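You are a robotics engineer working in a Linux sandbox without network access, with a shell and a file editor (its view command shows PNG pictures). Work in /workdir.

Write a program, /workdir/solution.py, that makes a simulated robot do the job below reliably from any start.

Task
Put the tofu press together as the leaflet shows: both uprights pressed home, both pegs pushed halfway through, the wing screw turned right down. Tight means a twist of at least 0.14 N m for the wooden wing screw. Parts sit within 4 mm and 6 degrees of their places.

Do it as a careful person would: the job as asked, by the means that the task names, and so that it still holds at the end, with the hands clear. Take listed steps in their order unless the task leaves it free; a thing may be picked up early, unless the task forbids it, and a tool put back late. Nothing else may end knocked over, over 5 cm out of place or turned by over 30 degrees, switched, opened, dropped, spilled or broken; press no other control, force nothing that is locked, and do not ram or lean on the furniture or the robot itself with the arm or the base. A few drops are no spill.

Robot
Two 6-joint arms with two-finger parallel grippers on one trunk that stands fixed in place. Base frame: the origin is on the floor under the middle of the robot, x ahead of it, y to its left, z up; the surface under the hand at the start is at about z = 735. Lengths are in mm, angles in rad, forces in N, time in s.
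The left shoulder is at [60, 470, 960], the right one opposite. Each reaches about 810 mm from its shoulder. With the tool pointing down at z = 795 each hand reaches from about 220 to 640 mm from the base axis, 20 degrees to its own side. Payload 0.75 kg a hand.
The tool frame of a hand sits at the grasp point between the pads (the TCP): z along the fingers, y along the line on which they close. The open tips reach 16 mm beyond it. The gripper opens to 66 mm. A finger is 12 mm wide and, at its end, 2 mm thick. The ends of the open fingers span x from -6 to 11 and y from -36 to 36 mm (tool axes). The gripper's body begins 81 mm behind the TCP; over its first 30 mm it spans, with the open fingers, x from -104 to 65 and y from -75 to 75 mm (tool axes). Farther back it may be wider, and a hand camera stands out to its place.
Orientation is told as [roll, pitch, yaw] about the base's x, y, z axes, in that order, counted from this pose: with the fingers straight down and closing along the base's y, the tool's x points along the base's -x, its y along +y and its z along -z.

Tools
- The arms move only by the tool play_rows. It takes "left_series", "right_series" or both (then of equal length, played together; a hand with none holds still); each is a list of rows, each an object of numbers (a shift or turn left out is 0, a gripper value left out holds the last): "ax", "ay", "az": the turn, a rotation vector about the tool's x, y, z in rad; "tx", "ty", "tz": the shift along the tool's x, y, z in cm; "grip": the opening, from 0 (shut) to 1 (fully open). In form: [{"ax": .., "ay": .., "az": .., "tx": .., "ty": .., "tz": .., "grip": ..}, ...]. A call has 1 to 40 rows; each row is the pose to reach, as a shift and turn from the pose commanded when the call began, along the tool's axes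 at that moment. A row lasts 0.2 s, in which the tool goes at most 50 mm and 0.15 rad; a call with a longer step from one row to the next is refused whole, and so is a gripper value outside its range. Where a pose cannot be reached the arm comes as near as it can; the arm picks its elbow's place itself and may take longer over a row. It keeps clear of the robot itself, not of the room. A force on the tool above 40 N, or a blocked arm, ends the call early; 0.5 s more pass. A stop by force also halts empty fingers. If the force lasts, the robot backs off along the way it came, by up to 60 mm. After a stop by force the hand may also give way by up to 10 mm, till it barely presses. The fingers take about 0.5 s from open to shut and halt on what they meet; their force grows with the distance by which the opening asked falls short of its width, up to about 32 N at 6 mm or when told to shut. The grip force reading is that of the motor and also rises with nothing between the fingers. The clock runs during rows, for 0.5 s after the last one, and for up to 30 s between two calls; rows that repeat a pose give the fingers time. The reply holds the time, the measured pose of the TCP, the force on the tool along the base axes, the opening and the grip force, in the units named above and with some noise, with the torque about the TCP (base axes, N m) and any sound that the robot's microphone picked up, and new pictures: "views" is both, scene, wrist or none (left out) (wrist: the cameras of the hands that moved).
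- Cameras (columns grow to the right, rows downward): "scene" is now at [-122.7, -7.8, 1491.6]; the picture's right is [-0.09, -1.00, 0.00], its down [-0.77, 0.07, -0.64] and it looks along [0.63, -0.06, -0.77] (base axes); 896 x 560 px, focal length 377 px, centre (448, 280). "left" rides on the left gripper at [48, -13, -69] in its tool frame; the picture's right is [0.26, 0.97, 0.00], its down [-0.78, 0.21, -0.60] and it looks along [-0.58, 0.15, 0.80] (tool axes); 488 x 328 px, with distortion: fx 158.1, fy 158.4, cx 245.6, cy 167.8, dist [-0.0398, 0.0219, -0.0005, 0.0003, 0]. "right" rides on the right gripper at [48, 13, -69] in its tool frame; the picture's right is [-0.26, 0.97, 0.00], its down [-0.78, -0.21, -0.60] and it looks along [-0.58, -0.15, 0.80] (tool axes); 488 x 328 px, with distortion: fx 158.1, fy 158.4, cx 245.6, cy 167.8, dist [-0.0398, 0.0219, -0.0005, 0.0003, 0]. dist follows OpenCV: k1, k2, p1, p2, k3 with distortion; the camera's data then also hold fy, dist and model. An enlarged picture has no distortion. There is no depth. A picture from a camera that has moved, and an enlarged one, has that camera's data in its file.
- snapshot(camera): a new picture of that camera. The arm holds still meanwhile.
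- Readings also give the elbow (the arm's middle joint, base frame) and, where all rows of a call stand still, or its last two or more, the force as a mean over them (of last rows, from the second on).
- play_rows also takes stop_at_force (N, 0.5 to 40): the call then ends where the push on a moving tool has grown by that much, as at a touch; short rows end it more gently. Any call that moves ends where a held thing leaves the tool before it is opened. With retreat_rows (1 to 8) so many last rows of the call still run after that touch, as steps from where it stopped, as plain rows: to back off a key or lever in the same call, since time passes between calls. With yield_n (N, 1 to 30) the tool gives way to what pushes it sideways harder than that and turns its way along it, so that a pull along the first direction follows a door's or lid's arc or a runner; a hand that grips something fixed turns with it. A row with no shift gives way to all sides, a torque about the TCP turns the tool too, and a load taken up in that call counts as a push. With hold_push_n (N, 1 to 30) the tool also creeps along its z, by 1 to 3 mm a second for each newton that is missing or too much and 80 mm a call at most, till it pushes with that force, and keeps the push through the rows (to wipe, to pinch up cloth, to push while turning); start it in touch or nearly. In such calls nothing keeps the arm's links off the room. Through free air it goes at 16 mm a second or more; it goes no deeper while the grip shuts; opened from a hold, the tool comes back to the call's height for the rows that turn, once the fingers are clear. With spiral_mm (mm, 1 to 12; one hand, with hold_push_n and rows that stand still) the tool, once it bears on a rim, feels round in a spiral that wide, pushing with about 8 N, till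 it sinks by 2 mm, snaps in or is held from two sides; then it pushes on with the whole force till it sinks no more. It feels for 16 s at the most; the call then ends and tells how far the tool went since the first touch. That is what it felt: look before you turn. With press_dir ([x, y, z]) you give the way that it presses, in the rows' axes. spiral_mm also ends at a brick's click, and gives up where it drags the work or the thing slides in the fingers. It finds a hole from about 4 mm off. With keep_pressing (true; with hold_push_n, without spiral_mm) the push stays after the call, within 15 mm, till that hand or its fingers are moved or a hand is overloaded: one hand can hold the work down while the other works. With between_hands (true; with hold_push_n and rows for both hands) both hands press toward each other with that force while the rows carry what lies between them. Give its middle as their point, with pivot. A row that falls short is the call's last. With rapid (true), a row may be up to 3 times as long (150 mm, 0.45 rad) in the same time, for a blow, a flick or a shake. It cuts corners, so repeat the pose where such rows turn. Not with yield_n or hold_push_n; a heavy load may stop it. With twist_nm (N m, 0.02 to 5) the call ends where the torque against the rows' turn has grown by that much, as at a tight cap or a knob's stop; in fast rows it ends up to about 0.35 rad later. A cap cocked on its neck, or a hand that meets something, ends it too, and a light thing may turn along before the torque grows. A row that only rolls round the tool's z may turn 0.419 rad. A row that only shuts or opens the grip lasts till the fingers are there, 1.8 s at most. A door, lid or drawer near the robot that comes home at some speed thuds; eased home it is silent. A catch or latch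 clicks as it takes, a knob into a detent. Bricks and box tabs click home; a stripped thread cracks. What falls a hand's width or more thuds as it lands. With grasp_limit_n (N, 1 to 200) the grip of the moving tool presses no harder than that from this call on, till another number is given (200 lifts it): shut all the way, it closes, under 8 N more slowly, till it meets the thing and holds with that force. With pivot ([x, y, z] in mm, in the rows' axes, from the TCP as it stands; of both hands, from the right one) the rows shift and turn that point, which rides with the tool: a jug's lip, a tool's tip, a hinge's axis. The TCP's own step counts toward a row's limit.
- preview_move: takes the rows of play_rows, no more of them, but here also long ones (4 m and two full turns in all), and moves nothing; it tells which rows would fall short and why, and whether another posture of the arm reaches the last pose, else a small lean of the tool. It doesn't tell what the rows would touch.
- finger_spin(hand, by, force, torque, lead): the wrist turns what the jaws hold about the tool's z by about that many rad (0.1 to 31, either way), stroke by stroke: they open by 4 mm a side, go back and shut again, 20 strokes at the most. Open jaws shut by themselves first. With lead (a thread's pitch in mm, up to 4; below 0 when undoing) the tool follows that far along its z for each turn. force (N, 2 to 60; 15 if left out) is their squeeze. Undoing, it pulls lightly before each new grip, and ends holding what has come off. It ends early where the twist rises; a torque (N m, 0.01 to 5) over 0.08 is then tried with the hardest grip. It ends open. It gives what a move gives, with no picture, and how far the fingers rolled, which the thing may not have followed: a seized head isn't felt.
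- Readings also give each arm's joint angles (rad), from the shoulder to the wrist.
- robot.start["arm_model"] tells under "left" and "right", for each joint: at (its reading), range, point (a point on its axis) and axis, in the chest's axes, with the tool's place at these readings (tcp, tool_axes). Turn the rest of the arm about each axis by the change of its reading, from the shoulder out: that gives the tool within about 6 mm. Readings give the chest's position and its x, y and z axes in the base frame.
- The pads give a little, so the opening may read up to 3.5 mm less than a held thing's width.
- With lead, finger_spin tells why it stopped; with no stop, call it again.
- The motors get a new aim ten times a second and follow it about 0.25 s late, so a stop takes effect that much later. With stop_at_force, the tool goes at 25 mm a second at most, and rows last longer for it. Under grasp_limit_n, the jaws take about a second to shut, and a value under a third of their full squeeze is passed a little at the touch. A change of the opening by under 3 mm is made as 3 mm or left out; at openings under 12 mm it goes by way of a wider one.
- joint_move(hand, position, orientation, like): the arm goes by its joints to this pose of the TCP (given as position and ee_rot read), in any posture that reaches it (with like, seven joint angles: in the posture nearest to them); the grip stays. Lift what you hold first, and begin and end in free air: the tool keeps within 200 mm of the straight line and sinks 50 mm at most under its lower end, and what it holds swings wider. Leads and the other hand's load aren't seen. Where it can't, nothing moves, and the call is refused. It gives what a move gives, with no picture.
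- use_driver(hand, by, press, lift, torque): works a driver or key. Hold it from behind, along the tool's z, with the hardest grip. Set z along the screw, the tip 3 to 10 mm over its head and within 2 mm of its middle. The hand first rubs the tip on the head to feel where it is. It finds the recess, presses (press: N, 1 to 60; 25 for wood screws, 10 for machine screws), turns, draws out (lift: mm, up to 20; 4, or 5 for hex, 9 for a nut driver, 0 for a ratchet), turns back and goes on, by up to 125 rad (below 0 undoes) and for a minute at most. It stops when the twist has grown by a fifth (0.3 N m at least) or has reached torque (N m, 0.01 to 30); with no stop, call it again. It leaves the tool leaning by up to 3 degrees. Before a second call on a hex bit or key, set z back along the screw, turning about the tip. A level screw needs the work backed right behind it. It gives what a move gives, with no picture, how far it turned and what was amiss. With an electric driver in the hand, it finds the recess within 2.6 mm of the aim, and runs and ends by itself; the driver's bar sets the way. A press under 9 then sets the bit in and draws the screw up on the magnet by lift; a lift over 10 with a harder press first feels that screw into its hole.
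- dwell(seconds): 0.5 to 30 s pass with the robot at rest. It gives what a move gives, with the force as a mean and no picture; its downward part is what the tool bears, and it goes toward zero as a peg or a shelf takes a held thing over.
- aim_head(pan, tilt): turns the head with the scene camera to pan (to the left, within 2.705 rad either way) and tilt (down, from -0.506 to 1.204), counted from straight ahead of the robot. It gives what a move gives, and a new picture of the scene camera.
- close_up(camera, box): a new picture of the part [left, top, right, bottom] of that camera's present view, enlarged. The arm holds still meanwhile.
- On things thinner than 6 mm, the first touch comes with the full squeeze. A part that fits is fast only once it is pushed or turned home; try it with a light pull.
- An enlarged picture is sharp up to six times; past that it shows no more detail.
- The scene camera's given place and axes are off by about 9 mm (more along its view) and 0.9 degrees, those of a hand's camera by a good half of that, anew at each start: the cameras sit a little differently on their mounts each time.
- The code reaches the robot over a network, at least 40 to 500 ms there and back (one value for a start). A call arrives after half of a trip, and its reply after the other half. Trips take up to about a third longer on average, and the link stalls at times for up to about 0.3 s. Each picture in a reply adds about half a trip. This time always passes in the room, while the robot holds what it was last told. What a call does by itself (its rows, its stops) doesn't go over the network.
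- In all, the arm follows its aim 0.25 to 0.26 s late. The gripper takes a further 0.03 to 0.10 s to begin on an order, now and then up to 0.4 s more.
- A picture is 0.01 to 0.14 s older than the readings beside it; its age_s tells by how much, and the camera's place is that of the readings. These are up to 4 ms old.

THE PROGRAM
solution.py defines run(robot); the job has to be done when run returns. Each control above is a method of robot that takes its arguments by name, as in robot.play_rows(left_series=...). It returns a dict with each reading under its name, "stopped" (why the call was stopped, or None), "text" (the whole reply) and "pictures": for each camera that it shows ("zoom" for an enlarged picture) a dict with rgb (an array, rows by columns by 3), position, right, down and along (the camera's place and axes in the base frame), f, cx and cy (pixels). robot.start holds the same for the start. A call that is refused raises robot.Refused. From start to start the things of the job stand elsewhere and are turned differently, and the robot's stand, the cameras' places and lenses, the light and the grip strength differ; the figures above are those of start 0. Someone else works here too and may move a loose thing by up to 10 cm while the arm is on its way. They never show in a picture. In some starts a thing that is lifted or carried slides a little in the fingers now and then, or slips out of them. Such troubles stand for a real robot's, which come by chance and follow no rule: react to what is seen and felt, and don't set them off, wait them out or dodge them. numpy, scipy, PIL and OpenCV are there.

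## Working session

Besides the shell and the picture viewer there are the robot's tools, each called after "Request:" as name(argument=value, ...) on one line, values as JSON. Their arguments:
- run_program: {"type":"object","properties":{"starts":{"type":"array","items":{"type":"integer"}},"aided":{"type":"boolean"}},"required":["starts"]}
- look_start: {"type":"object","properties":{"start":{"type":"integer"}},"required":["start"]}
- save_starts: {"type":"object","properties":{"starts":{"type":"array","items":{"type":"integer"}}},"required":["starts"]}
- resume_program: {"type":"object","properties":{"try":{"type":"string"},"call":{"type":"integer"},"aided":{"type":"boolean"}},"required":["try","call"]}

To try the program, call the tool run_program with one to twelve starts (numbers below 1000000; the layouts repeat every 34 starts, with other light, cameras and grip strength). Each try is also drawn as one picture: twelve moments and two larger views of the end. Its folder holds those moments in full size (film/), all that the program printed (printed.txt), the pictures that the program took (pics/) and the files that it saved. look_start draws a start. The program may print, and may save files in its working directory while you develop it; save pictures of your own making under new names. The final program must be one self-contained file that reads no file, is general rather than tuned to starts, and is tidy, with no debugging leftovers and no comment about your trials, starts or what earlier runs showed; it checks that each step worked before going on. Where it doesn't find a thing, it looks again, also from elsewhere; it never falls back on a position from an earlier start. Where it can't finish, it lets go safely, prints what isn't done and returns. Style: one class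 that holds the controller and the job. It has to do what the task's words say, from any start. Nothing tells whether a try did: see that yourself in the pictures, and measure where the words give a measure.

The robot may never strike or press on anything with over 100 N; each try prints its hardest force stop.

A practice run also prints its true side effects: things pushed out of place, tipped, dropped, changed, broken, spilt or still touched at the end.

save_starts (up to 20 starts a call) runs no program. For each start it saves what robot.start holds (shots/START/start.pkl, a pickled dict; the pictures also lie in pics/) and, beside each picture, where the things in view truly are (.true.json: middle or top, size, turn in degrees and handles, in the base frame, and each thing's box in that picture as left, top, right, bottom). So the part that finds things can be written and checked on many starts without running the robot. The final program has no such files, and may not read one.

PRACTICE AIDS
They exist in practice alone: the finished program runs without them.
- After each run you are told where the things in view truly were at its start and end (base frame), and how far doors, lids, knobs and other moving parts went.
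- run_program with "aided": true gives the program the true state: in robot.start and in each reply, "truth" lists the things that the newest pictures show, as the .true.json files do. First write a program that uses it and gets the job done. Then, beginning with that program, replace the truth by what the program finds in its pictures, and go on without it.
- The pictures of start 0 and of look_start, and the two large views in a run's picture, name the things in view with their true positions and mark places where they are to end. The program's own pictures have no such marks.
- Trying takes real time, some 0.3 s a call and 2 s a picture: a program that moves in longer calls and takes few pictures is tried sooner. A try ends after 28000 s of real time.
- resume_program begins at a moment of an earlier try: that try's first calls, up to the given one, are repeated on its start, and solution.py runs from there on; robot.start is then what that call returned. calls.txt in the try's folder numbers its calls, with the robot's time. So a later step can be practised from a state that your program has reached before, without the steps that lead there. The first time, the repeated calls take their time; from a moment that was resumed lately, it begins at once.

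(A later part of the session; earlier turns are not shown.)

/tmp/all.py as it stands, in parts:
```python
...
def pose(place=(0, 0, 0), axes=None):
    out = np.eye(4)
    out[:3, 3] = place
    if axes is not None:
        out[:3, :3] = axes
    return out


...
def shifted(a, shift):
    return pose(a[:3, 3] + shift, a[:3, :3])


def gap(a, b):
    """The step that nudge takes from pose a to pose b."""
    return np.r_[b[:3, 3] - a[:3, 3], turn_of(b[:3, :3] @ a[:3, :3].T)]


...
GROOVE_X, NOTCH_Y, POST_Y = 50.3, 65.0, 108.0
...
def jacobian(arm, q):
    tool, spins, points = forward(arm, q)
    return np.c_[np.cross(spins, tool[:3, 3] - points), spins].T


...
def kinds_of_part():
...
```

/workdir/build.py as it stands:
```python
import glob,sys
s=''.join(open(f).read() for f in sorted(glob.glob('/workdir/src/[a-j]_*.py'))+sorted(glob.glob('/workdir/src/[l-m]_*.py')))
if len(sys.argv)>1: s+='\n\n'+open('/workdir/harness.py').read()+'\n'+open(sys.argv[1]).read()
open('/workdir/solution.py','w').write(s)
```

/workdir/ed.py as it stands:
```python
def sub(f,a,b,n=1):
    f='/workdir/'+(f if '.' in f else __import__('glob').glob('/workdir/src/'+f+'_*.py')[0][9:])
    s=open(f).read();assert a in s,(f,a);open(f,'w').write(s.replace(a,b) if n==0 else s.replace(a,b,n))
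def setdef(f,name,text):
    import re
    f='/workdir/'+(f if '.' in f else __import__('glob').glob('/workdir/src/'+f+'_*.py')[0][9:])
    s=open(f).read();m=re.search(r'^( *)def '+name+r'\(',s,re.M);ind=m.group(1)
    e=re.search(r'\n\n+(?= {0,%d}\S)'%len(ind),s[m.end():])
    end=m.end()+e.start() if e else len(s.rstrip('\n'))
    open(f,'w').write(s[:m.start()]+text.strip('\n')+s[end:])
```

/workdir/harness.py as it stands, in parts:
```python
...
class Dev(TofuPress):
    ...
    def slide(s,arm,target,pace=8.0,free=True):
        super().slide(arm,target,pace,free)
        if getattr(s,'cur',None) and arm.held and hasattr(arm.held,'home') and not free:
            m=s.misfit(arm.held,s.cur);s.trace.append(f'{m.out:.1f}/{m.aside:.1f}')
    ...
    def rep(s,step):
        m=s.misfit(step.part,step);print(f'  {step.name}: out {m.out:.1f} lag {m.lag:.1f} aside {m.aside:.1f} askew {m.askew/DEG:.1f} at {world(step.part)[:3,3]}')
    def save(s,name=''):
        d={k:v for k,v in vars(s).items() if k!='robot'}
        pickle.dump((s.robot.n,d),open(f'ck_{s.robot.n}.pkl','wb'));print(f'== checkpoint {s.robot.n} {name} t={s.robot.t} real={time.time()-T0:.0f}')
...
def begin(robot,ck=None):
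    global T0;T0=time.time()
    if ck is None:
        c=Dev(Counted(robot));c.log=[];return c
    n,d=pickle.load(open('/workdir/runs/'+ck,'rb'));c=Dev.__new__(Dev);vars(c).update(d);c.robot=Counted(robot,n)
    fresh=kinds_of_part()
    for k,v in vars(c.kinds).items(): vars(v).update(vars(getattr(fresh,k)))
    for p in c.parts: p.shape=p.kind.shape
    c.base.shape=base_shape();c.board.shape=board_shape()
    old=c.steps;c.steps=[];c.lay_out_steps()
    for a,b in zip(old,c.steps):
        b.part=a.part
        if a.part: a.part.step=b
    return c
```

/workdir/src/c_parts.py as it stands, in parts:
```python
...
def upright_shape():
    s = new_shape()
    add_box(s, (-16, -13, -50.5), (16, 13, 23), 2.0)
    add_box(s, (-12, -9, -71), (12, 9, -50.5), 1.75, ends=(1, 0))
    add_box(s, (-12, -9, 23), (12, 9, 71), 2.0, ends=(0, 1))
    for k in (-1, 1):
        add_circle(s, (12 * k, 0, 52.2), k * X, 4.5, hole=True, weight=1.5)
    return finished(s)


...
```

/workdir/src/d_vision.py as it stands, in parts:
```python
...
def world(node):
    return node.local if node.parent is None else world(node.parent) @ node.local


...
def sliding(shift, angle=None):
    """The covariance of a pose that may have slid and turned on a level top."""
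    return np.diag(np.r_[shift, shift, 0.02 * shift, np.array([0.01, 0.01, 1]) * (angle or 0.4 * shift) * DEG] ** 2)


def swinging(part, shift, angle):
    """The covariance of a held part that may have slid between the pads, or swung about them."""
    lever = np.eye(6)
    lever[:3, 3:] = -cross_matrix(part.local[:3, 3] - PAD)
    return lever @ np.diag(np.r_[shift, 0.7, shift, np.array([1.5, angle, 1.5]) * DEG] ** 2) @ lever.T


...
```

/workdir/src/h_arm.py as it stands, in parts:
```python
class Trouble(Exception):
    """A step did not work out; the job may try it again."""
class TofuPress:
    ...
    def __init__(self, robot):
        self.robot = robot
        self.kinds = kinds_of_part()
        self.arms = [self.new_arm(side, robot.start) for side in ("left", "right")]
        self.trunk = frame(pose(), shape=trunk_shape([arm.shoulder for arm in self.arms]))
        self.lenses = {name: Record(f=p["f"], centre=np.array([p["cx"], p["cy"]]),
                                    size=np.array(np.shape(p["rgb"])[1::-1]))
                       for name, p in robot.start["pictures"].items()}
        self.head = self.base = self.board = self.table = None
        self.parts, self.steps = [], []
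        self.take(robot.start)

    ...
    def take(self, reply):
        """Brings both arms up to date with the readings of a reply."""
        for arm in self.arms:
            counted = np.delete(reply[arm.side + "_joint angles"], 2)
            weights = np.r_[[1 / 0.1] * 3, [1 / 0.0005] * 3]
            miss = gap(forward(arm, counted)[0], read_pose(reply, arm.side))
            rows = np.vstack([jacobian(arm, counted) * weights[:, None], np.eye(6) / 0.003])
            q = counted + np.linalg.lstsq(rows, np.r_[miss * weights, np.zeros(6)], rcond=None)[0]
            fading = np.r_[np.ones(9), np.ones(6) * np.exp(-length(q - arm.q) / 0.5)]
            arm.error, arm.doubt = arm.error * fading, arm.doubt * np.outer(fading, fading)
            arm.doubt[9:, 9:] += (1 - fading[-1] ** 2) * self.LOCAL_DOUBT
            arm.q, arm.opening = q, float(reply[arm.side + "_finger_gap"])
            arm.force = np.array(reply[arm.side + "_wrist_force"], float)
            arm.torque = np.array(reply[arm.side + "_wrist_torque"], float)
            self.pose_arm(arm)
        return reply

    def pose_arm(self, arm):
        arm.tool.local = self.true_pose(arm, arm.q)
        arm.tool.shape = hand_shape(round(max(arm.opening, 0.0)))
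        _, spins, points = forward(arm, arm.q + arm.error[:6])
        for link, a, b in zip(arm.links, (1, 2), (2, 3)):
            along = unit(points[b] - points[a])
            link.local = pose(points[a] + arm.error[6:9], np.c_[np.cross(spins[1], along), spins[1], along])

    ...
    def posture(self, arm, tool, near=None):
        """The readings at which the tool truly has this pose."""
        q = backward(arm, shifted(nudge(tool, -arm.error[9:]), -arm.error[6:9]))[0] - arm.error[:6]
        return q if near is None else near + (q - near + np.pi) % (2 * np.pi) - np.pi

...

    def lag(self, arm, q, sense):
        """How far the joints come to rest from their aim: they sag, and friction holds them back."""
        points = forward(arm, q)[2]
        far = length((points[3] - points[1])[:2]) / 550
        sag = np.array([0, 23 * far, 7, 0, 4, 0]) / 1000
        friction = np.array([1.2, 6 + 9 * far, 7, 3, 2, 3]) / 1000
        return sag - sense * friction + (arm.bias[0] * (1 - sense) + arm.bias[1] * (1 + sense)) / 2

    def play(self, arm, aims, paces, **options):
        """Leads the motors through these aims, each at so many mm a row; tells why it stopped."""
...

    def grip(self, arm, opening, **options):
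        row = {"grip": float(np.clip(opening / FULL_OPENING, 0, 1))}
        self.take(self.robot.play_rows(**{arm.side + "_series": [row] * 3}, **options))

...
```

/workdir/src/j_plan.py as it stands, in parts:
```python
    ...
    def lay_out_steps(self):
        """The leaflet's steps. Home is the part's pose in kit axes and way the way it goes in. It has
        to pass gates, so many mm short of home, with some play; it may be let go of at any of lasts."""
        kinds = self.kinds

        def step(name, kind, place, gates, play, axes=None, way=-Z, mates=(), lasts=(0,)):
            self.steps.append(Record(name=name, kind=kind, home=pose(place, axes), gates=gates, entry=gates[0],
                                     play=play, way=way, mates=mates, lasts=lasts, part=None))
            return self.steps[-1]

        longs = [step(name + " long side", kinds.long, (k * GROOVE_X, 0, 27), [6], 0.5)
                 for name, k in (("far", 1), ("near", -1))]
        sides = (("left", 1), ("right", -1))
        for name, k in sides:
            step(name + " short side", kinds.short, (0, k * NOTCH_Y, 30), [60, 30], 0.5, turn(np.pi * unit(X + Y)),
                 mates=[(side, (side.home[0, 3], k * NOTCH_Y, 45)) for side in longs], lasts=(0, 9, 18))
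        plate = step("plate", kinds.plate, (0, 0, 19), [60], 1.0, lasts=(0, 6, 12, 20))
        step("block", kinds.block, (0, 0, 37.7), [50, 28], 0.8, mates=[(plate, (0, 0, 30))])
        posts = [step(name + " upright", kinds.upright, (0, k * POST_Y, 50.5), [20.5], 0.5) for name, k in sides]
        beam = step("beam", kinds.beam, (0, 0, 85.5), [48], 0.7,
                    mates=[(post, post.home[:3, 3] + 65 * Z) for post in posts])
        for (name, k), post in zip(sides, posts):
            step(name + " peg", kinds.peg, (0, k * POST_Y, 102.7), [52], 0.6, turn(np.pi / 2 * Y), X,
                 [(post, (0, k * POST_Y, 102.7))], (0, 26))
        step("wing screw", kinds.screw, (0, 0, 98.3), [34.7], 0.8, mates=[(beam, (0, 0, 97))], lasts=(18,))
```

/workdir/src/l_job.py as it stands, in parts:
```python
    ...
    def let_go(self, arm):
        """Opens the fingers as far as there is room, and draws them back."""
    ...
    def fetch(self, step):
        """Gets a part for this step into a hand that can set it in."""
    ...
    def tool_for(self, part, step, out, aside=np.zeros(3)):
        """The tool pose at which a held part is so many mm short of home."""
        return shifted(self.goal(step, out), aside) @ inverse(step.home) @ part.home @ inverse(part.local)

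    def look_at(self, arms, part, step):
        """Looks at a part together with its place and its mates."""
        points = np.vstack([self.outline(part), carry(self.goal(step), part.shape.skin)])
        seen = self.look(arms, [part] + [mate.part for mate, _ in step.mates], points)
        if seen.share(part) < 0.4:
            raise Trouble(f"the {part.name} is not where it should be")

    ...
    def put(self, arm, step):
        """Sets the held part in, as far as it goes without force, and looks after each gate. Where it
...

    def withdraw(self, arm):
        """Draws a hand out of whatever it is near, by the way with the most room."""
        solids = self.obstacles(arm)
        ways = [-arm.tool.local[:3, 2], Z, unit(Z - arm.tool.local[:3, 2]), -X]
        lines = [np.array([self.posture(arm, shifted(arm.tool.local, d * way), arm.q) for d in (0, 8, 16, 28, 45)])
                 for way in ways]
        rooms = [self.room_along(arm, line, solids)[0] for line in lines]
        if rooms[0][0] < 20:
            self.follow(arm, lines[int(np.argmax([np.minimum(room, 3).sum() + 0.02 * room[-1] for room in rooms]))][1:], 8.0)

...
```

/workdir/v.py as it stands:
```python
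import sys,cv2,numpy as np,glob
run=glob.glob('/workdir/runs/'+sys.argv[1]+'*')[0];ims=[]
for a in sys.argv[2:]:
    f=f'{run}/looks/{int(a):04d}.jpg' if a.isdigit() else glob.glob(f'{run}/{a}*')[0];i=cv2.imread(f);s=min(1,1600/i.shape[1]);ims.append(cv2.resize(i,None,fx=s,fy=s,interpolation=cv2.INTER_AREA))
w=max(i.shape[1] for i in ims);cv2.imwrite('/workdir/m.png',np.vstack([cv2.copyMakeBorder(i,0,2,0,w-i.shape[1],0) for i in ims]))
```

Request:
resume_program(try="014_start18", call=217)

```text
start 18: the program ran to its end; ended at 679 s after 144 calls; force stops 0; side effects: tp post1 is still touched; picture: runs/015_start18/film.png
truly, at the start (base frame, mm): long mould side middle [575.0, 270.0, 780.0], turned -90.0 degrees; short mould side middle [460.0, 270.0, 777.0], turned -90.0 degrees; locking peg middle [335.0, -230.0, 761.0], turned -90.0 degrees; long mould side middle [520.0, 270.0, 780.0], turned -90.0 degrees; short mould side middle [405.0, 270.0, 777.0], turned -90.0 degrees; locking peg middle [335.0, -285.0, 761.0], turned -90.0 degrees; pressing plate middle [455.0, -275.0, 766.0], turned -90.0 degrees; pressure block middle [393.0, -377.0, 775.0], turned 17.0 degrees; press beam middle [568.0, -335.0, 759.0], turned -90.0 degrees; press upright middle [359.0, 400.0, 760.0], turned 174.0 degrees; press upright middle [274.0, 309.0, 760.0], turned 170.0 degrees; wooden wing screw middle [485.0, -479.0, 762.0], turned -24.0 degrees; tofu press board middle [440.0, -30.0, 753.0], turned -90.0 degrees; tofu press base middle [490.0, -30.0, 759.0], turned -90.0 degrees; tofu press leaflet middle [749.0, -16.0, 868.0], turned -92.0 degrees
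truly, at the end (base frame, mm): long mould side middle [440.0, -30.0, 798.0], turned -90.0 degrees; short mould side middle [490.0, 35.0, 801.0], turned 1.0 degrees; locking peg middle [335.0, -230.0, 761.0], turned -90.0 degrees; long mould side middle [540.0, -30.0, 798.0], turned -90.0 degrees; short mould side middle [489.0, -95.0, 801.0], turned -180.0 degrees; locking peg middle [335.0, -285.0, 761.0], turned -90.0 degrees; pressing plate middle [489.0, -31.0, 790.0], turned -90.0 degrees; pressure block middle [489.0, -31.0, 809.0], turned 111.0 degrees; press beam middle [568.0, -335.0, 759.0], turned -90.0 degrees; press upright middle [491.0, 78.0, 825.0], turned 90.0 degrees; press upright middle [274.0, 309.0, 760.0], turned 169.0 degrees; wooden wing screw middle [485.0, -479.0, 762.0], turned -23.0 degrees; tofu press base middle [490.0, -30.0, 759.0], turned -90.0 degrees; tofu press board middle [440.0, -30.0, 753.0], turned -90.0 degrees; tofu press leaflet middle [749.0, -16.0, 868.0], turned -92.0 degrees; tea cloth middle [713.0, 405.0, 754.0], its own corners [[748.0, 460.0, 736.0], [735.0, 341.0, 736.0], [698.0, 419.0, 776.0], [701.0, 518.0, 736.0]], 24% lying open
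lock right cost 2.0 direct True w44.0 pad [0. 0. 0.] tilt 29 (0.6s)
  look 274 base 0.00 0.0mm/0.0 | tool 0.7mm/0.1 | block 0.4mm/1.2 0.89 (2.1s)
  look 277 base 0.00 0.0mm/0.0 | tool 0.3mm/0.1 | block 0.1mm/2.7 0.83 (2.2s)
  look 283 base 0.00 0.0mm/0.0 | tool 0.4mm/0.1 | block 0.8mm/0.3 0.86 (2.2s)
== checkpoint 283 fetched t=547.1 real=97
  look 286 base 0.97 0.1mm/0.0 | tool 0.6mm/0.1 | plate 0.0mm/0.1 0.93 | block 0.1mm/0.5 0.89 (2.0s)
  look 290 base 0.99 0.0mm/0.0 | tool 0.2mm/0.0 | plate 0.0mm/0.0 0.94 | block 0.0mm/0.0 0.88 (1.8s)
  feed 297 52.0/0.4 48.3/0.8 48.0/1.0 45.0/0.3 43.1/0.4 F [2.3 2.7 3.1]
  look 299 base 0.99 0.0mm/0.0 | tool 0.5mm/0.1 | plate 0.1mm/0.0 0.99 | block 0.1mm/0.2 0.87 (1.9s)
  feed 309 42.6/0.4 36.6/0.9 32.6/0.9 31.0/0.5 30.5/0.6 29.3/0.5 27.6/0.6 24.8/0.7 24.1/1.2 21.8/1.0 20.3/0.8 F [3.  5.  1.7]
  look 311 base 0.99 0.1mm/0.0 | tool 0.1mm/0.0 | plate 0.2mm/0.1 0.98 | block 0.5mm/1.3 0.91 (2.1s)
  feed 317 20.3/0.3 13.4/0.5 6.7/0.8 4.4/0.8 4.1/0.9 2.7/1.4 0.6/0.6 F [-2.4 -2.8  2.9]
  look 319 base 0.95 0.1mm/0.0 | tool 0.1mm/0.0 | plate 0.0mm/0.0 0.27 | block 0.2mm/0.4 0.91 (2.2s)
  block: out 0.5 lag 0.6 aside 0.9 askew 0.2 at [486.79 -35.9  809.25]
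== checkpoint 319 put t=601.9 real=154
  look 325 base 0.99 0.1mm/0.0 | tool 0.5mm/0.1 | block 1.1mm/1.2 0.95 | plate 0.2mm/0.1 0.94 (1.9s)
  block: out 0.5 lag 1.0 aside 1.9 askew 1.1 at [485.69 -35.75 809.27]
== checkpoint 325 block t=610.0 real=161
## left upright
  plan upright left cost 2.4 direct True w32.0 pad [ 0.  0. -6.] tilt 5 (0.1s)
  plan upright left cost 10.0 direct False w32.0 pad [ 0.  0. 10.] tilt 20 (0.5s)
  look 331 base 0.00 0.0mm/0.0 | tool 1.2mm/0.3 | upright 6.4mm/6.7 0.82 (2.7s)
  look 334 base 0.00 0.0mm/0.0 | tool 0.5mm/0.2 | upright 0.2mm/0.4 0.82 (1.9s)
  look 340 base 0.00 0.0mm/0.0 | tool 0.6mm/0.1 | upright 2.2mm/1.4 0.92 (3.0s)
== checkpoint 340 fetched t=643.5 real=196
  look 344 base 0.99 0.1mm/0.0 | tool 1.2mm/0.2 | upright 0.4mm/0.5 0.88 (3.6s)
  look 348 base 0.95 0.0mm/0.0 | tool 0.4mm/0.2 | upright 0.1mm/0.1 0.88 (3.0s)
  feed 352 24.5/0.6 20.9/0.8 17.8/0.3 12.7/0.3 F [-7.1  3.6  5.6]
  look 354 base 0.96 0.2mm/0.0 | tool 0.4mm/0.1 | upright 0.6mm/0.1 0.90 (3.9s)
  feed 359 12.5/0.0 2.8/1.2 2.6/1.5 2.5/1.5 2.3/1.3 2.4/1.7 F [-1.3  0.5  9.2]
  look 361 base 0.91 0.4mm/0.0 | tool 0.2mm/0.0 | upright 0.1mm/0.4 0.92 (4.1s)
  left upright: out 2.6 lag 2.7 aside 1.3 askew 0.4 at [490.09  72.57 824.1 ]
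== checkpoint 361 put t=677.9 real=298
```

```bash
cd /workdir; tail -3 runs/015_start18/calls.txt; head -3 runs/015_start18/calls.txt; head -28 runs/015_start18/printed.txt | cut -c1-200; python3 v.py 015 348 361
```

```text
359 677.9 s play_rows
360 678.1 s close_up
361 678.4 s close_up
1 4.0 s joint_move
2 6.5 s joint_move
3 7.7 s aim_head
## plate
  plan plate right cost 2.3 direct True w21.6 pad [0. 0. 9.] tilt 30 (0.4s)
  look 221 base 0.99 0.1mm/0.0 | tool 1.1mm/0.1 | plate 0.1mm/0.2 0.95 (2.1s)
  look 224 base 0.99 0.0mm/0.0 | tool 0.4mm/0.1 | plate 30.2mm/0.2 0.96 (2.7s)
the plate is not where it was
  plan plate right cost 2.3 direct True w21.6 pad [0. 0. 9.] tilt 30 (0.3s)
  look 229 base 0.99 0.0mm/0.0 | tool 0.7mm/0.0 | plate 0.1mm/0.0 0.96 (1.6s)
  look 233 base 0.99 0.0mm/0.0 | tool 0.3mm/0.0 | plate 0.1mm/0.0 0.95 (1.4s)
  look 239 base 0.89 0.0mm/0.0 | tool 0.3mm/0.2 | plate 0.4mm/0.2 0.94 (2.3s)
== checkpoint 239 fetched t=474.9 real=33
  look 242 base 0.99 0.0mm/0.0 | tool 0.6mm/0.1 | plate 0.2mm/0.1 0.92 (2.1s)
  look 246 base 0.99 0.0mm/0.0 | tool 0.8mm/0.1 | plate 0.2mm/0.3 0.92 (2.0s)
  feed 253 63.9/0.6 56.7/1.1 54.1/1.6 50.2/1.2 F [-2.6 -2.8  2.8]
  look 255 base 0.98 0.0mm/0.0 | tool 0.2mm/0.1 | plate 0.4mm/0.4 0.90 (1.8s)
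  feed 261 50.2/0.9 42.0/0.7 34.0/1.1 24.5/0.3 14.4/0.5 6.1/0.2 -0.1/1.3 F [-12.2  -8.7   1.9]
  look 263 base 0.99 0.2mm/0.0 | tool 0.3mm/0.0 | plate 0.2mm/0.5 0.92 (2.1s)
  plate: out -0.0 lag 0.3 aside 1.6 askew 0.4 at [486.87 -36.04 789.97]
== checkpoint 263 put t=511.7 real=67
  look 269 base 0.99 0.0mm/0.0 | tool 0.2mm/0.2 | plate 1.1mm/0.5 0.95 (1.6s)
  plate: out -0.8 lag -0.3 aside 1.4 askew 0.4 at [487.57 -36.38 789.23]
== checkpoint 269 plate t=519.9 real=74
## block
  plan block right cost 2.0 direct True w44.0 pad [0. 0. 0.] tilt 29 (0.6s)
  look 274 base 0.00 0.0mm/0.0 | tool 0.7mm/0.1 | block 0.4mm/1.2 0.89 (2.1s)
  look 277 base 0.00 0.0mm/0.0 | tool 0.3mm/0.1 | block 0.1mm/2.7 0.83 (2.2s)
  look 283 base 0.00 0.0mm/0.0 | tool 0.4mm/0.1 | block 0.8mm/0.3 0.86 (2.2s)
== checkpoint 283 fetched t=547.1 real=97
  look 286 base 0.97 0.1mm/0.0 | tool 0.6mm/0.1 | plate 0.0mm/0.1 0.93 | block 0.1mm/0.5 0.89 (2.0s)
```

View /workdir/m.png

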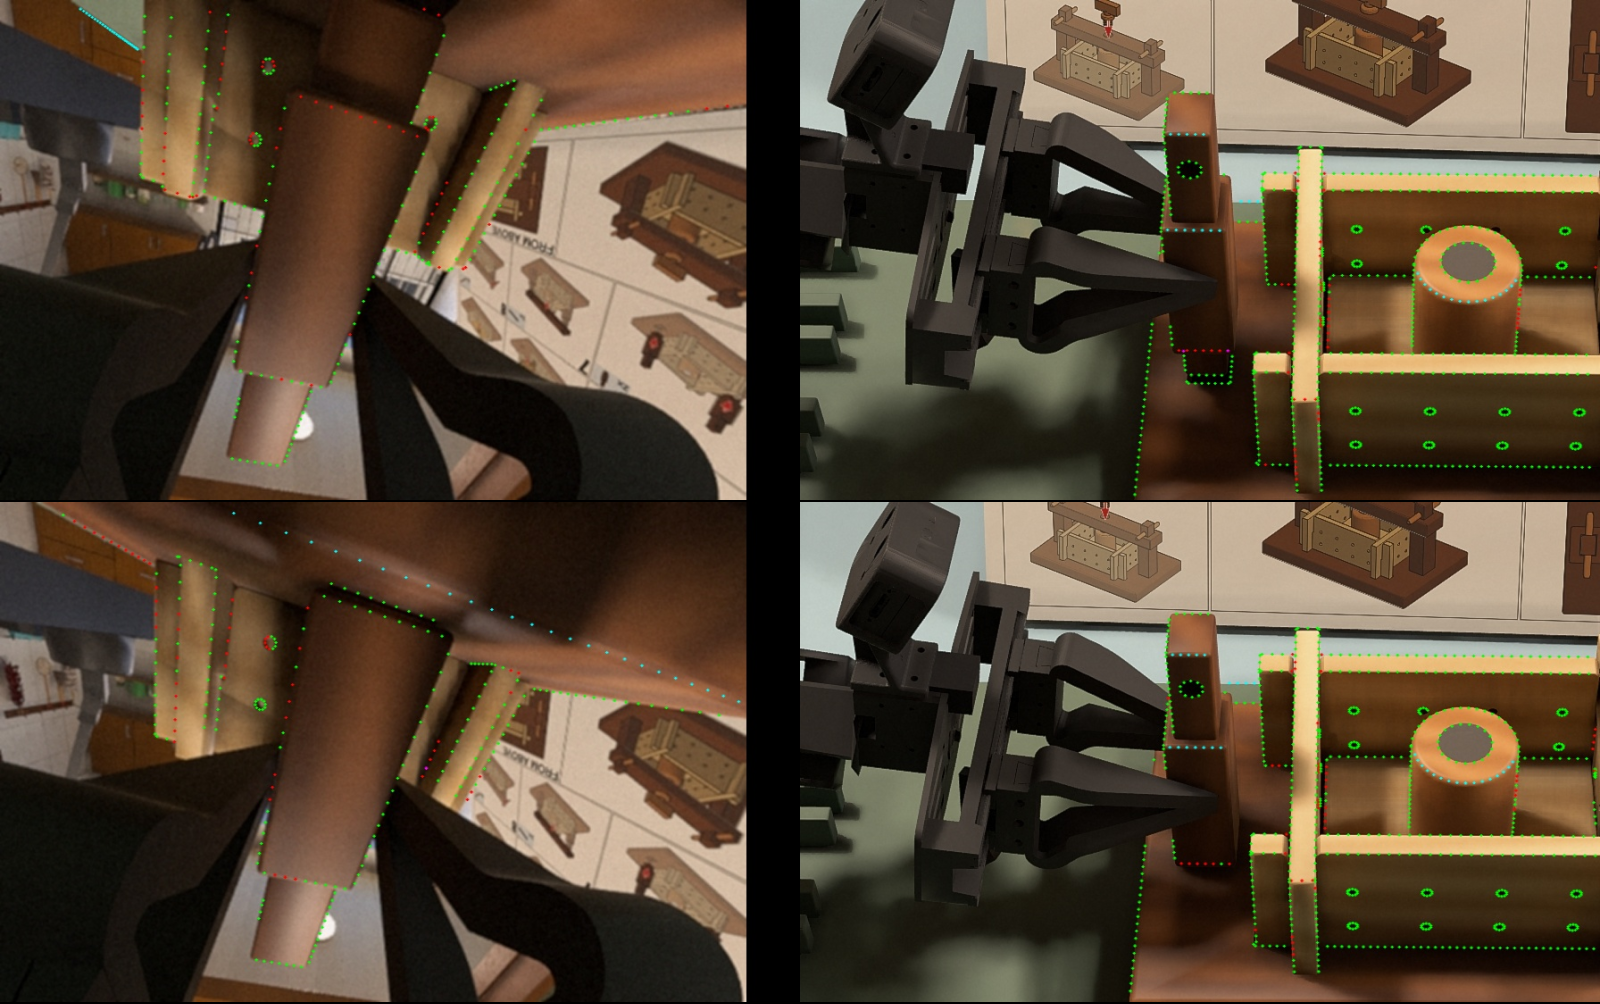

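```bash
cd /workdir; cat > x4.py <<'E'
def run(robot):
    c=begin(robot,'015_start18/ck_361.pkl');st=c.steps[6];arm=c.arms[0];part=arm.held;c.log2=[]
    K=np.array([80,280,280,57,100,16])*1e3
    print(arm.q,arm.tool.local)
    q0=c.posture(arm,c.tool_for(part,st,2.0),arm.q);J=jacobian(arm,q0);sense=np.clip((c.posture(arm,c.tool_for(part,st,0.0),arm.q)-q0)/.002,-1,1);a0=q0-c.lag(arm,q0,sense)
    r=world(part)[:3,3]-arm.tool.local[:3,3]
    for F in (0,4,8,12,16,20,24,28):
        f=-F*Z;W=np.r_[f,np.cross(r,f)]
        c.play(arm,[a0+J.T@W/K]*4,4);print(F,c.robot.n,gap(c.tool_for(part,st,0),arm.tool.local)*U,arm.force,arm.torque,((arm.q-arm.aim)*1e3).round(),arm.opening)
        if F==4: print(c.robot.last['text'])
    part.doubt=part.doubt+swinging(part,2,2);c.base.doubt=c.base.doubt+sliding(2);c.look_at([arm],part,st);c.rep(st)
    c.play(arm,[a0]*3,6);c.let_go(arm);c.look_at([arm],part,st);c.rep(st);c.save()
    pickle.dump(c.log2,open('log2.pkl','wb'))
E
python3 build.py x4.py
```

```text
(no output)
```

Request:
resume_program(try="015_start18", call=361)

```text
start 18: the program ran to its end; ended at 708 s after 17 calls; force stops 0; side effects: none; picture: runs/016_start18/film.png
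truly, at the start (base frame, mm): long mould side middle [575.0, 270.0, 780.0], turned -90.0 degrees; short mould side middle [460.0, 270.0, 777.0], turned -90.0 degrees; locking peg middle [335.0, -230.0, 761.0], turned -90.0 degrees; long mould side middle [520.0, 270.0, 780.0], turned -90.0 degrees; short mould side middle [405.0, 270.0, 777.0], turned -90.0 degrees; locking peg middle [335.0, -285.0, 761.0], turned -90.0 degrees; pressing plate middle [455.0, -275.0, 766.0], turned -90.0 degrees; pressure block middle [393.0, -377.0, 775.0], turned 17.0 degrees; press beam middle [568.0, -335.0, 759.0], turned -90.0 degrees; press upright middle [359.0, 400.0, 760.0], turned 174.0 degrees; press upright middle [274.0, 309.0, 760.0], turned 170.0 degrees; wooden wing screw middle [485.0, -479.0, 762.0], turned -24.0 degrees; tofu press board middle [440.0, -30.0, 753.0], turned -90.0 degrees; tofu press base middle [490.0, -30.0, 759.0], turned -90.0 degrees; tofu press leaflet middle [749.0, -16.0, 868.0], turned -92.0 degrees
truly, at the end (base frame, mm): long mould side middle [440.0, -30.0, 798.0], turned -90.0 degrees; short mould side middle [490.0, 35.0, 801.0], turned 1.0 degrees; locking peg middle [335.0, -230.0, 761.0], turned -90.0 degrees; long mould side middle [540.0, -30.0, 798.0], turned -90.0 degrees; short mould side middle [489.0, -95.0, 801.0], turned -180.0 degrees; locking peg middle [335.0, -285.0, 761.0], turned -90.0 degrees; pressing plate middle [489.0, -31.0, 790.0], turned -90.0 degrees; pressure block middle [489.0, -31.0, 809.0], turned 111.0 degrees; press beam middle [568.0, -335.0, 759.0], turned -90.0 degrees; press upright middle [490.0, 78.0, 824.0], turned 89.0 degrees; press upright middle [274.0, 309.0, 760.0], turned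 170.0 degrees; wooden wing screw middle [485.0, -479.0, 762.0], turned -23.0 degrees; tofu press base middle [490.0, -30.0, 759.0], turned -90.0 degrees; tofu press board middle [440.0, -30.0, 753.0], turned -90.0 degrees; tofu press leaflet middle [749.0, -16.0, 868.0], turned -92.0 degrees; tea cloth middle [713.0, 405.0, 754.0], its own corners [[748.0, 460.0, 736.0], [735.0, 341.0, 736.0], [698.0, 419.0, 776.0], [701.0, 518.0, 736.0]], 24% lying open
[ 0.42  0.96  1.51  1.77  1.17 -2.49] [[ -0.01   1.    -0.02 490.26]
 [  0.15  -0.02  -0.99  79.83]
 [ -0.99  -0.01  -0.15 820.76]
 [  0.     0.     0.     1.  ]]
0 362 [ 0.85 -0.23  2.77 -0.19  0.3   0.14] [-3.3  2.   5.3] [0.2  0.09 0.  ] [-1.  5. 14. -2. -3.  7.] 31.0
4 363 [ 0.98 -0.31  2.67 -0.3   0.28  0.2 ] [-4.3  3.6  9.3] [0.24 0.11 0.06] [-1. -2. 10.  9.  4.  5.] 31.0
time_s: 684.3
left_position: [482.7, 81.8, 812.1]
left_ee_rot: [0.164, -1.381, -1.754]
left_wrist_force: [-4.3, 3.6, 9.3]
left_mean force: [-4.45, 2.87, 9.13]
left_wrist_torque: [0.24, 0.11, 0.06]
left_finger_gap: 31.0
left_grasp_force: 29.4
left_joint angles: [0.422, 0.958, 0.0, 1.506, 1.773, 1.171, -2.501]
left_elbow: [314.9, 354.8, 1084.0]
right_position: [299.1, -599.5, 1046.1]
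right_ee_rot: [0.003, 0.011, -0.001]
right_wrist_force: [0.3, 0.6, -0.6]
right_mean force: [-0.1, 0.44, 0.05]
right_wrist_torque: [-0.02, -0.01, 0.0]
right_finger_gap: 63.4
right_grasp_force: 0.0
right_joint angles: [-0.494, -0.278, 0.0, 1.913, -0.003, 1.52, -0.494]
right_elbow: [38.1, -458.0, 1264.9]
left joints allow a turn about the tool's z of: [0.524, -5.411]
chest position: [-0.1, 0.1, 960.1]
chest axes: [[1.0, 0.0, 0.0002], [0.0, 1.0, 0.0], [-0.0002, 0.0, 1.0]]
head pan, tilt: [0.002, 0.85]
8 364 [ 0.91 -0.43  2.53 -0.09  0.17 -0.05] [-5.7  3.5 12.8] [-0.08  0.15  0.1 ] [-1. -9.  3. 10.  9.  8.] 31.0
12 365 [ 1.11 -0.71  2.13 -0.21  0.17 -0.1 ] [-6.9  3.9 18.4] [0.25 0.07 0.19] [ -1. -14.  -4.  19.  18.   8.] 31.0
   SOUND 366 heard: snap
16 366 [ 1.1  -0.31  0.92 -0.11  0.06 -0.17] [ 0.5  0.9 18.9] [-0.16  0.01 -0.05] [ -2. -20.  -9.  25.  24.   5.] 31.0
20 367 [ 1.38 -0.76 -0.32  0.26 -0.1  -0.01] [-0.3  1.8 21. ] [-0.59  0.19 -0.03] [ -0. -28. -12.  33.  22.   3.] 31.0
24 368 [ 1.11 -0.18 -1.43  0.36 -0.2  -0.01] [-4.1  2.4 25.5] [-0.43  0.09  0.07] [ -1. -35. -14.  40.  28.  -1.] 31.0
28 369 [ 0.89  0.07 -5.66  0.83 -0.22  0.  ] [-0.5 -1.4 26.5] [-0.5   0.03 -0.03] [ -1. -36. -20.  45.  29.  -3.] 31.0
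  look 371 base 0.97 0.3mm/0.0 | tool 0.4mm/0.0 | upright 6.9mm/1.1 0.94 (5.5s)
  left upright: out 1.5 lag 1.6 aside 0.6 askew 0.5 at [489.81  72.72 823.02]
  look 378 base 0.94 0.2mm/0.0 | tool 0.8mm/0.2 | upright 1.2mm/0.3 0.91 (2.9s)
  left upright: out 1.5 lag 1.6 aside 0.7 askew 0.5 at [489.67  72.73 823.05]
== checkpoint 378  t=707.1 real=102
```

```bash
cd /workdir; ls runs/016_start18/pics; python3 - <<'E'
import cv2,glob,numpy as np
f=sorted(glob.glob('/workdir/runs/016_start18/pics/*.png'))[-2:]
a=cv2.imread(f[0]);b=cv2.imread(f[1]);a=cv2.resize(a,(1220,818),interpolation=cv2.INTER_CUBIC)
g=lambda i:((i/255.)**.6*255).astype(np.uint8)
cv2.imwrite('/workdir/m.png',np.hstack([g(a)[:,200:1000],cv2.resize(g(b)[150:560,300:700],(800,818),interpolation=cv2.INTER_CUBIC)]))
E
```

```text
409_zoom.json
409_zoom.png
418_zoom.json
418_zoom.png
419_zoom.json
419_zoom.png
426_zoom.json
426_zoom.png
427_zoom.json
427_zoom.png
```

View /workdir/m.png

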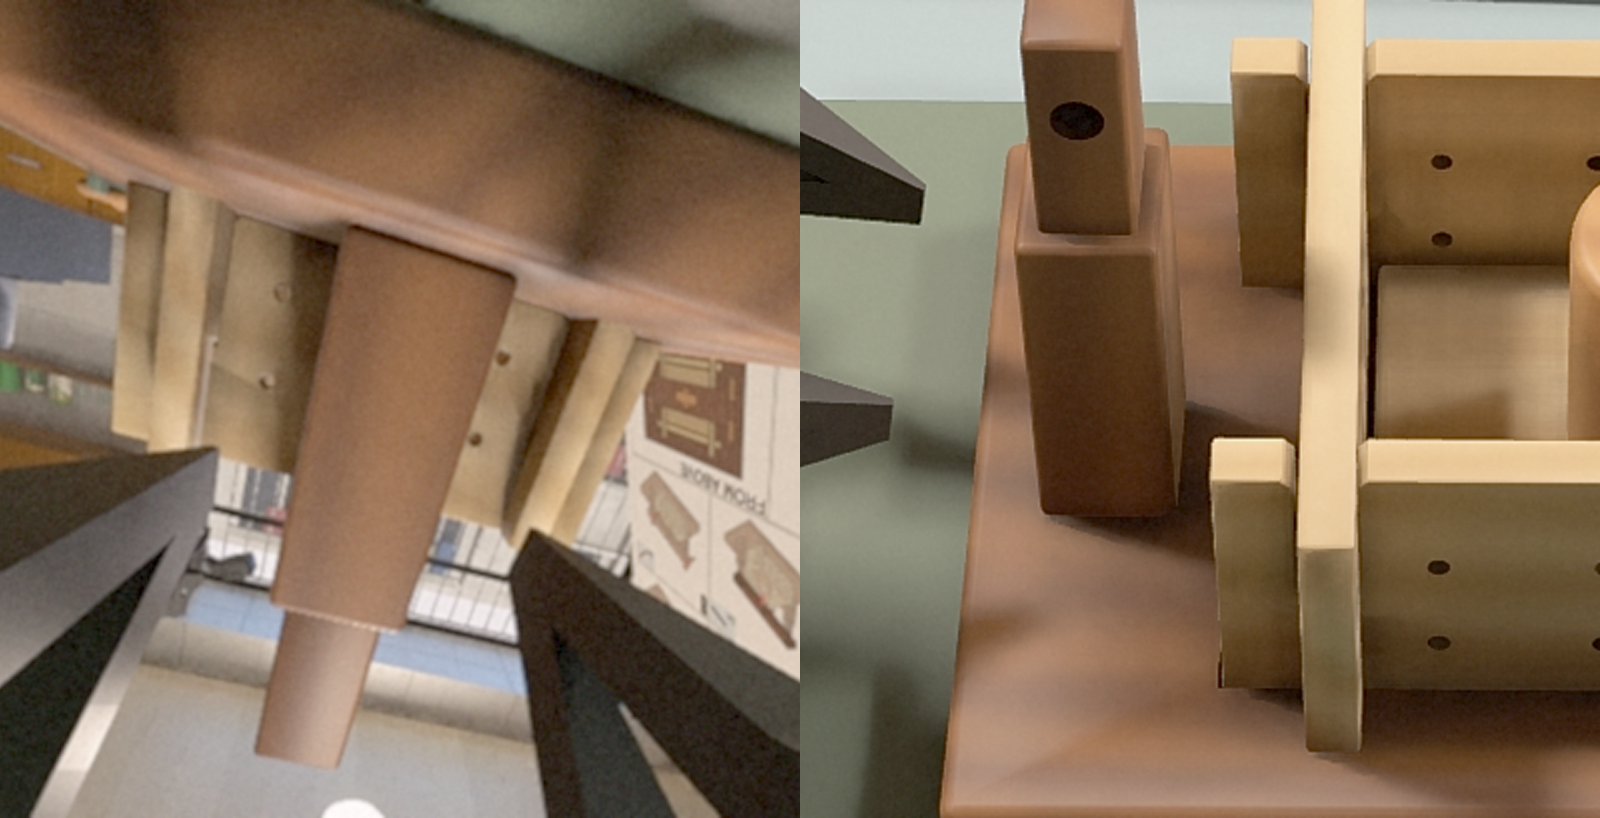

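```bash
cd /workdir; python3 - <<'E'
from ed import *
sub('c','''(-16, -13, -50.5), (16, 13, 23)''','''(-16, -13, -53), (16, 13, 23)''')
sub('c','''(12, 9, -50.5), 1.75''','''(12, 9, -53), 1.75''')
sub('c','''(12 * k, 0, 52.2)''','''(12 * k, 0, 52)''')
sub('j','(0, k * POST_Y, 50.5), [20.5]','(0, k * POST_Y, 53), [18]')
sub('j','(0, 0, 85.5), [48]','(0, 0, 88), [48]')
sub('j','102.7','105',0)
sub('j','(0, 0, 98.3), [34.7], 0.8, mates=[(beam, (0, 0, 97))]','(0, 0, 101), [34.5], 0.8, mates=[(beam, (0, 0, 100))]')
sub('j','(0, 0, 37.7)','(0, 0, 38)')
sub('h','''        self.parts, self.steps = [], []
''','''        self.parts, self.steps, self.sounds = [], [], []
''')
sub('h','''            self.pose_arm(arm)
        return reply''','''            self.pose_arm(arm)
        self.sounds += [line for line in reply["text"].splitlines() if line.startswith("heard")]
        return reply''')
sub('h','''    def grip(self, arm''','''    def bear(self, arm, tool, point, force, torque=np.zeros(3)):
        """Aims the motors so that the tool, stopped at this pose, exerts a force at a point and a torque."""
        q = self.posture(arm, tool, arm.q)
        rows = jacobian(arm, q)
        wrench = np.r_[force, torque + np.cross(point - tool[:3, 3], force)]
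        yielding = rows.T @ wrench / self.STIFFNESS
        sense = np.linalg.solve(rows, np.r_[force, torque / 100 ** 2 * 50])
        sense = np.clip(4 * sense / np.abs(sense).max(), -1, 1)
        stopped = self.play(arm, [q - self.lag(arm, q, sense) + yielding] * 4, 4.0)
        if stopped:
            raise Trouble(f"the {arm.side} arm was stopped: {stopped}")

    def grip(self, arm''')
sub('h','''    def lag(self''','''    STIFFNESS = np.array([80, 280, 280, 57, 100, 16]) * 1000.0

    def lag(self''')
sub('l','''    def withdraw(self''','''    def press(self, arm, step, point, most):
        """Pushes down on an upright, harder and harder till it snaps home or the fingers slide."""
        start = arm.tool.local.copy()
        for force in range(8, most + 1, 3):
            if step.snapped or self.heard("snap") or start[2, 3] - arm.tool.local[2, 3] > 6:
                break
            self.bear(arm, shifted(start, -1.0 * Z), point, -force * Z)
        step.snapped = step.snapped or self.heard("snap")
        self.base.doubt = self.base.doubt + sliding(1.0)

    def heard(self, sound):
        return any(sound in line for line in self.sounds)

    def withdraw(self''')
sub('j','lasts=lasts, part=None))','lasts=lasts, part=None, snapped=False))')
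sub('harness.py',"    fresh=kinds_of_part()","    c.sounds=[];fresh=kinds_of_part()")
sub('harness.py',"        if a.part: a.part.step=b","        b.snapped=getattr(a,'snapped',False)\n        if a.part: a.part.step=b;a.part.home=pose(b.home[:3,3],a.part.home[:3,:3])")
E
cat > x3.py <<'E'
def run(robot):
    c=begin(robot,'016_start18/ck_378.pkl');c.log2=[]
    c.look_at([c.arms[0]],c.steps[6].part,c.steps[6]);c.rep(c.steps[6])
    for st in c.steps[7:11]:
        print('##',st.name);c.sounds=[]
        try: arm=c.fetch(st)
        except Trouble as t:
            print(t)
            for a in c.arms: c.withdraw(a)
            arm=c.fetch(st)
        c.save('fetched');c.put(arm,st);c.rep(st);c.save('put')
        if st.kind is c.kinds.upright: c.press(arm,st,world(st.part)[:3,3],23)
        c.let_go(arm);c.look_at([arm],st.part,st);c.rep(st);c.save(st.name)
E
python3 build.py x3.py
```

```text
(no output)
```

Request:
resume_program(try="016_start18", call=378)

```text
start 18: the program ran to its end; ended at 1152 s after 239 calls; force stops 0; side effects: none; picture: runs/017_start18/film.png
truly, at the start (base frame, mm): long mould side middle [575.0, 270.0, 780.0], turned -90.0 degrees; short mould side middle [460.0, 270.0, 777.0], turned -90.0 degrees; locking peg middle [335.0, -230.0, 761.0], turned -90.0 degrees; long mould side middle [520.0, 270.0, 780.0], turned -90.0 degrees; short mould side middle [405.0, 270.0, 777.0], turned -90.0 degrees; locking peg middle [335.0, -285.0, 761.0], turned -90.0 degrees; pressing plate middle [455.0, -275.0, 766.0], turned -90.0 degrees; pressure block middle [393.0, -377.0, 775.0], turned 17.0 degrees; press beam middle [568.0, -335.0, 759.0], turned -90.0 degrees; press upright middle [359.0, 400.0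, 760.0], turned 174.0 degrees; press upright middle [274.0, 309.0, 760.0], turned 170.0 degrees; wooden wing screw middle [485.0, -479.0, 762.0], turned -24.0 degrees; tofu press board middle [440.0, -30.0, 753.0], turned -90.0 degrees; tofu press base middle [490.0, -30.0, 759.0], turned -90.0 degrees; tofu press leaflet middle [749.0, -16.0, 868.0], turned -92.0 degrees
truly, at the end (base frame, mm): long mould side middle [441.0, -31.0, 798.0], turned -90.0 degrees; short mould side middle [491.0, 35.0, 801.0], turned 1.0 degrees; locking peg middle [493.0, 78.0, 876.0], turned 91.0 degrees; long mould side middle [542.0, -29.0, 798.0], turned -90.0 degrees; short mould side middle [492.0, -95.0, 801.0], turned -179.0 degrees; locking peg middle [469.0, -138.0, 875.0], turned -88.0 degrees; pressing plate middle [491.0, -30.0, 790.0], turned -89.0 degrees; pressure block middle [490.0, -31.0, 809.0], turned 112.0 degrees; press beam middle [493.0, -31.0, 859.0], turned -90.0 degrees; press upright middle [491.0, 78.0, 824.0], turned 90.0 degrees; press upright middle [493.0, -138.0, 824.0], turned 90.0 degrees; wooden wing screw middle [484.0, -480.0, 762.0], turned -22.0 degrees; tofu press base middle [492.0, -30.0, 759.0], turned -90.0 degrees; tofu press board middle [440.0, -30.0, 753.0], turned -90.0 degrees; five-dot tile middle [289.0, 660.0, 740.0], turned 0.0 degrees; one-bamboo tile middle [319.0, 660.0, 740.0], turned 0.0 degrees
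base 0.93 0.1mm/0.0 | tool 0.2mm/0.0 | tool 0.1mm/0.0 | peg 0.1mm/0.1 0.88 (4.4s)
== checkpoint 533 fetched t=1016.3 real=709
  look 537 base 0.98 0.1mm/0.0 | tool 0.4mm/0.0 | upright 0.1mm/0.0 0.86 | peg 0.3mm/0.2 0.92 (3.1s)
  look 541 base 0.99 0.1mm/0.0 | tool 0.2mm/0.0 | upright 0.0mm/0.0 0.61 | peg 0.2mm/0.1 0.95 (3.6s)
  feed 545 53.6/0.4 50.2/0.6 47.2/0.6 44.2/0.5 F [-5.4  7.   1.6]
  look 547 base 0.98 0.3mm/0.0 | tool 0.1mm/0.0 | upright 0.0mm/0.0 0.50 | peg 0.2mm/0.2 0.94 (3.1s)
  feed 554 44.7/0.5 36.3/0.9 28.5/0.5 20.5/0.7 12.7/0.8 3.9/0.6 0.6/0.7 -1.4/0.7 F [-7.2  6.7  4.3]
  look 556 base 0.00 0.2mm/0.0 | tool 0.2mm/0.0 | upright 0.0mm/0.0 0.00 | peg 0.3mm/0.2 0.95 (3.5s)
  left peg: out -1.3 lag -1.3 aside 0.8 askew 0.5 at [490.39  71.94 875.35]
== checkpoint 556 put t=1053.2 real=810
  look 562 base 0.00 0.2mm/0.0 | tool 0.6mm/0.1 | peg 0.3mm/0.5 0.85 | upright 0.3mm/0.4 0.87 (2.5s)
  left peg: out -1.1 lag -1.1 aside 1.1 askew 0.4 at [490.25  71.94 875.44]
== checkpoint 562 left peg t=1061.2 real=831
## right peg
  plan peg right cost 9.9 direct True w8.0 pad [ 0.  0. -9.] tilt 0 (2.9s)
  look 568 base 0.99 0.1mm/0.0 | tool 0.4mm/0.0 | peg 0.3mm/0.3 0.85 (2.5s)
  look 571 base 0.99 0.1mm/0.0 | tool 0.3mm/0.0 | peg 0.2mm/0.1 0.86 (2.3s)
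  look 577 base 1.00 0.0mm/0.0 | tool 0.2mm/0.1 | peg 0.4mm/0.7 0.90 (3.6s)
== checkpoint 577 fetched t=1092.1 real=888
  look 580 base 0.84 0.0mm/0.0 | tool 0.7mm/0.1 | upright 0.0mm/0.0 1.00 | peg 0.6mm/0.3 0.87 (4.0s)
  look 584 base 0.87 0.0mm/0.0 | tool 0.1mm/0.1 | upright 0.0mm/0.0 0.99 | peg 0.1mm/0.3 0.82 (3.9s)
  feed 592 56.0/0.2 51.8/1.3 51.5/2.2 50.8/2.8 50.9/2.6 50.7/3.3 50.3/4.0 49.8/4.2 F [-10.9  -5.8   2.6]
  look 594 base 0.90 1.0mm/0.3 | tool 0.3mm/0.0 | upright 0.0mm/0.1 0.94 | peg 0.4mm/0.6 0.85 (4.2s)
  feed 604 55.2/0.1 51.5/0.7 48.8/0.6 46.7/0.7 44.0/0.3 F [-11.   -6.7  -1.4]
  look 606 base 0.98 0.2mm/0.1 | tool 0.3mm/0.1 | upright 0.0mm/0.1 0.99 | peg 0.1mm/0.3 0.86 (4.2s)
  feed 609 44.1/0.6 35.6/0.5 27.9/0.3 23.3/1.0 F [-10.7  -6.5  -1.4]
  look 611 base 0.98 0.1mm/0.0 | tool 0.4mm/0.0 | upright 0.1mm/0.1 0.98 | peg 0.2mm/0.3 0.85 (4.2s)
  right peg: out 23.2 lag 23.2 aside 1.0 askew 0.4 at [ 466.69 -144.2   876.03]
== checkpoint 611 put t=1142.8 real=1051
  look 617 base 0.99 0.3mm/0.0 | tool 0.3mm/0.1 | peg 1.5mm/1.0 0.81 | upright 0.1mm/0.2 0.88 (2.7s)
  right peg: out 23.4 lag 23.5 aside 1.5 askew 1.4 at [ 466.76 -144.13  874.58]
== checkpoint 617 right peg t=1151.6 real=1069
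```

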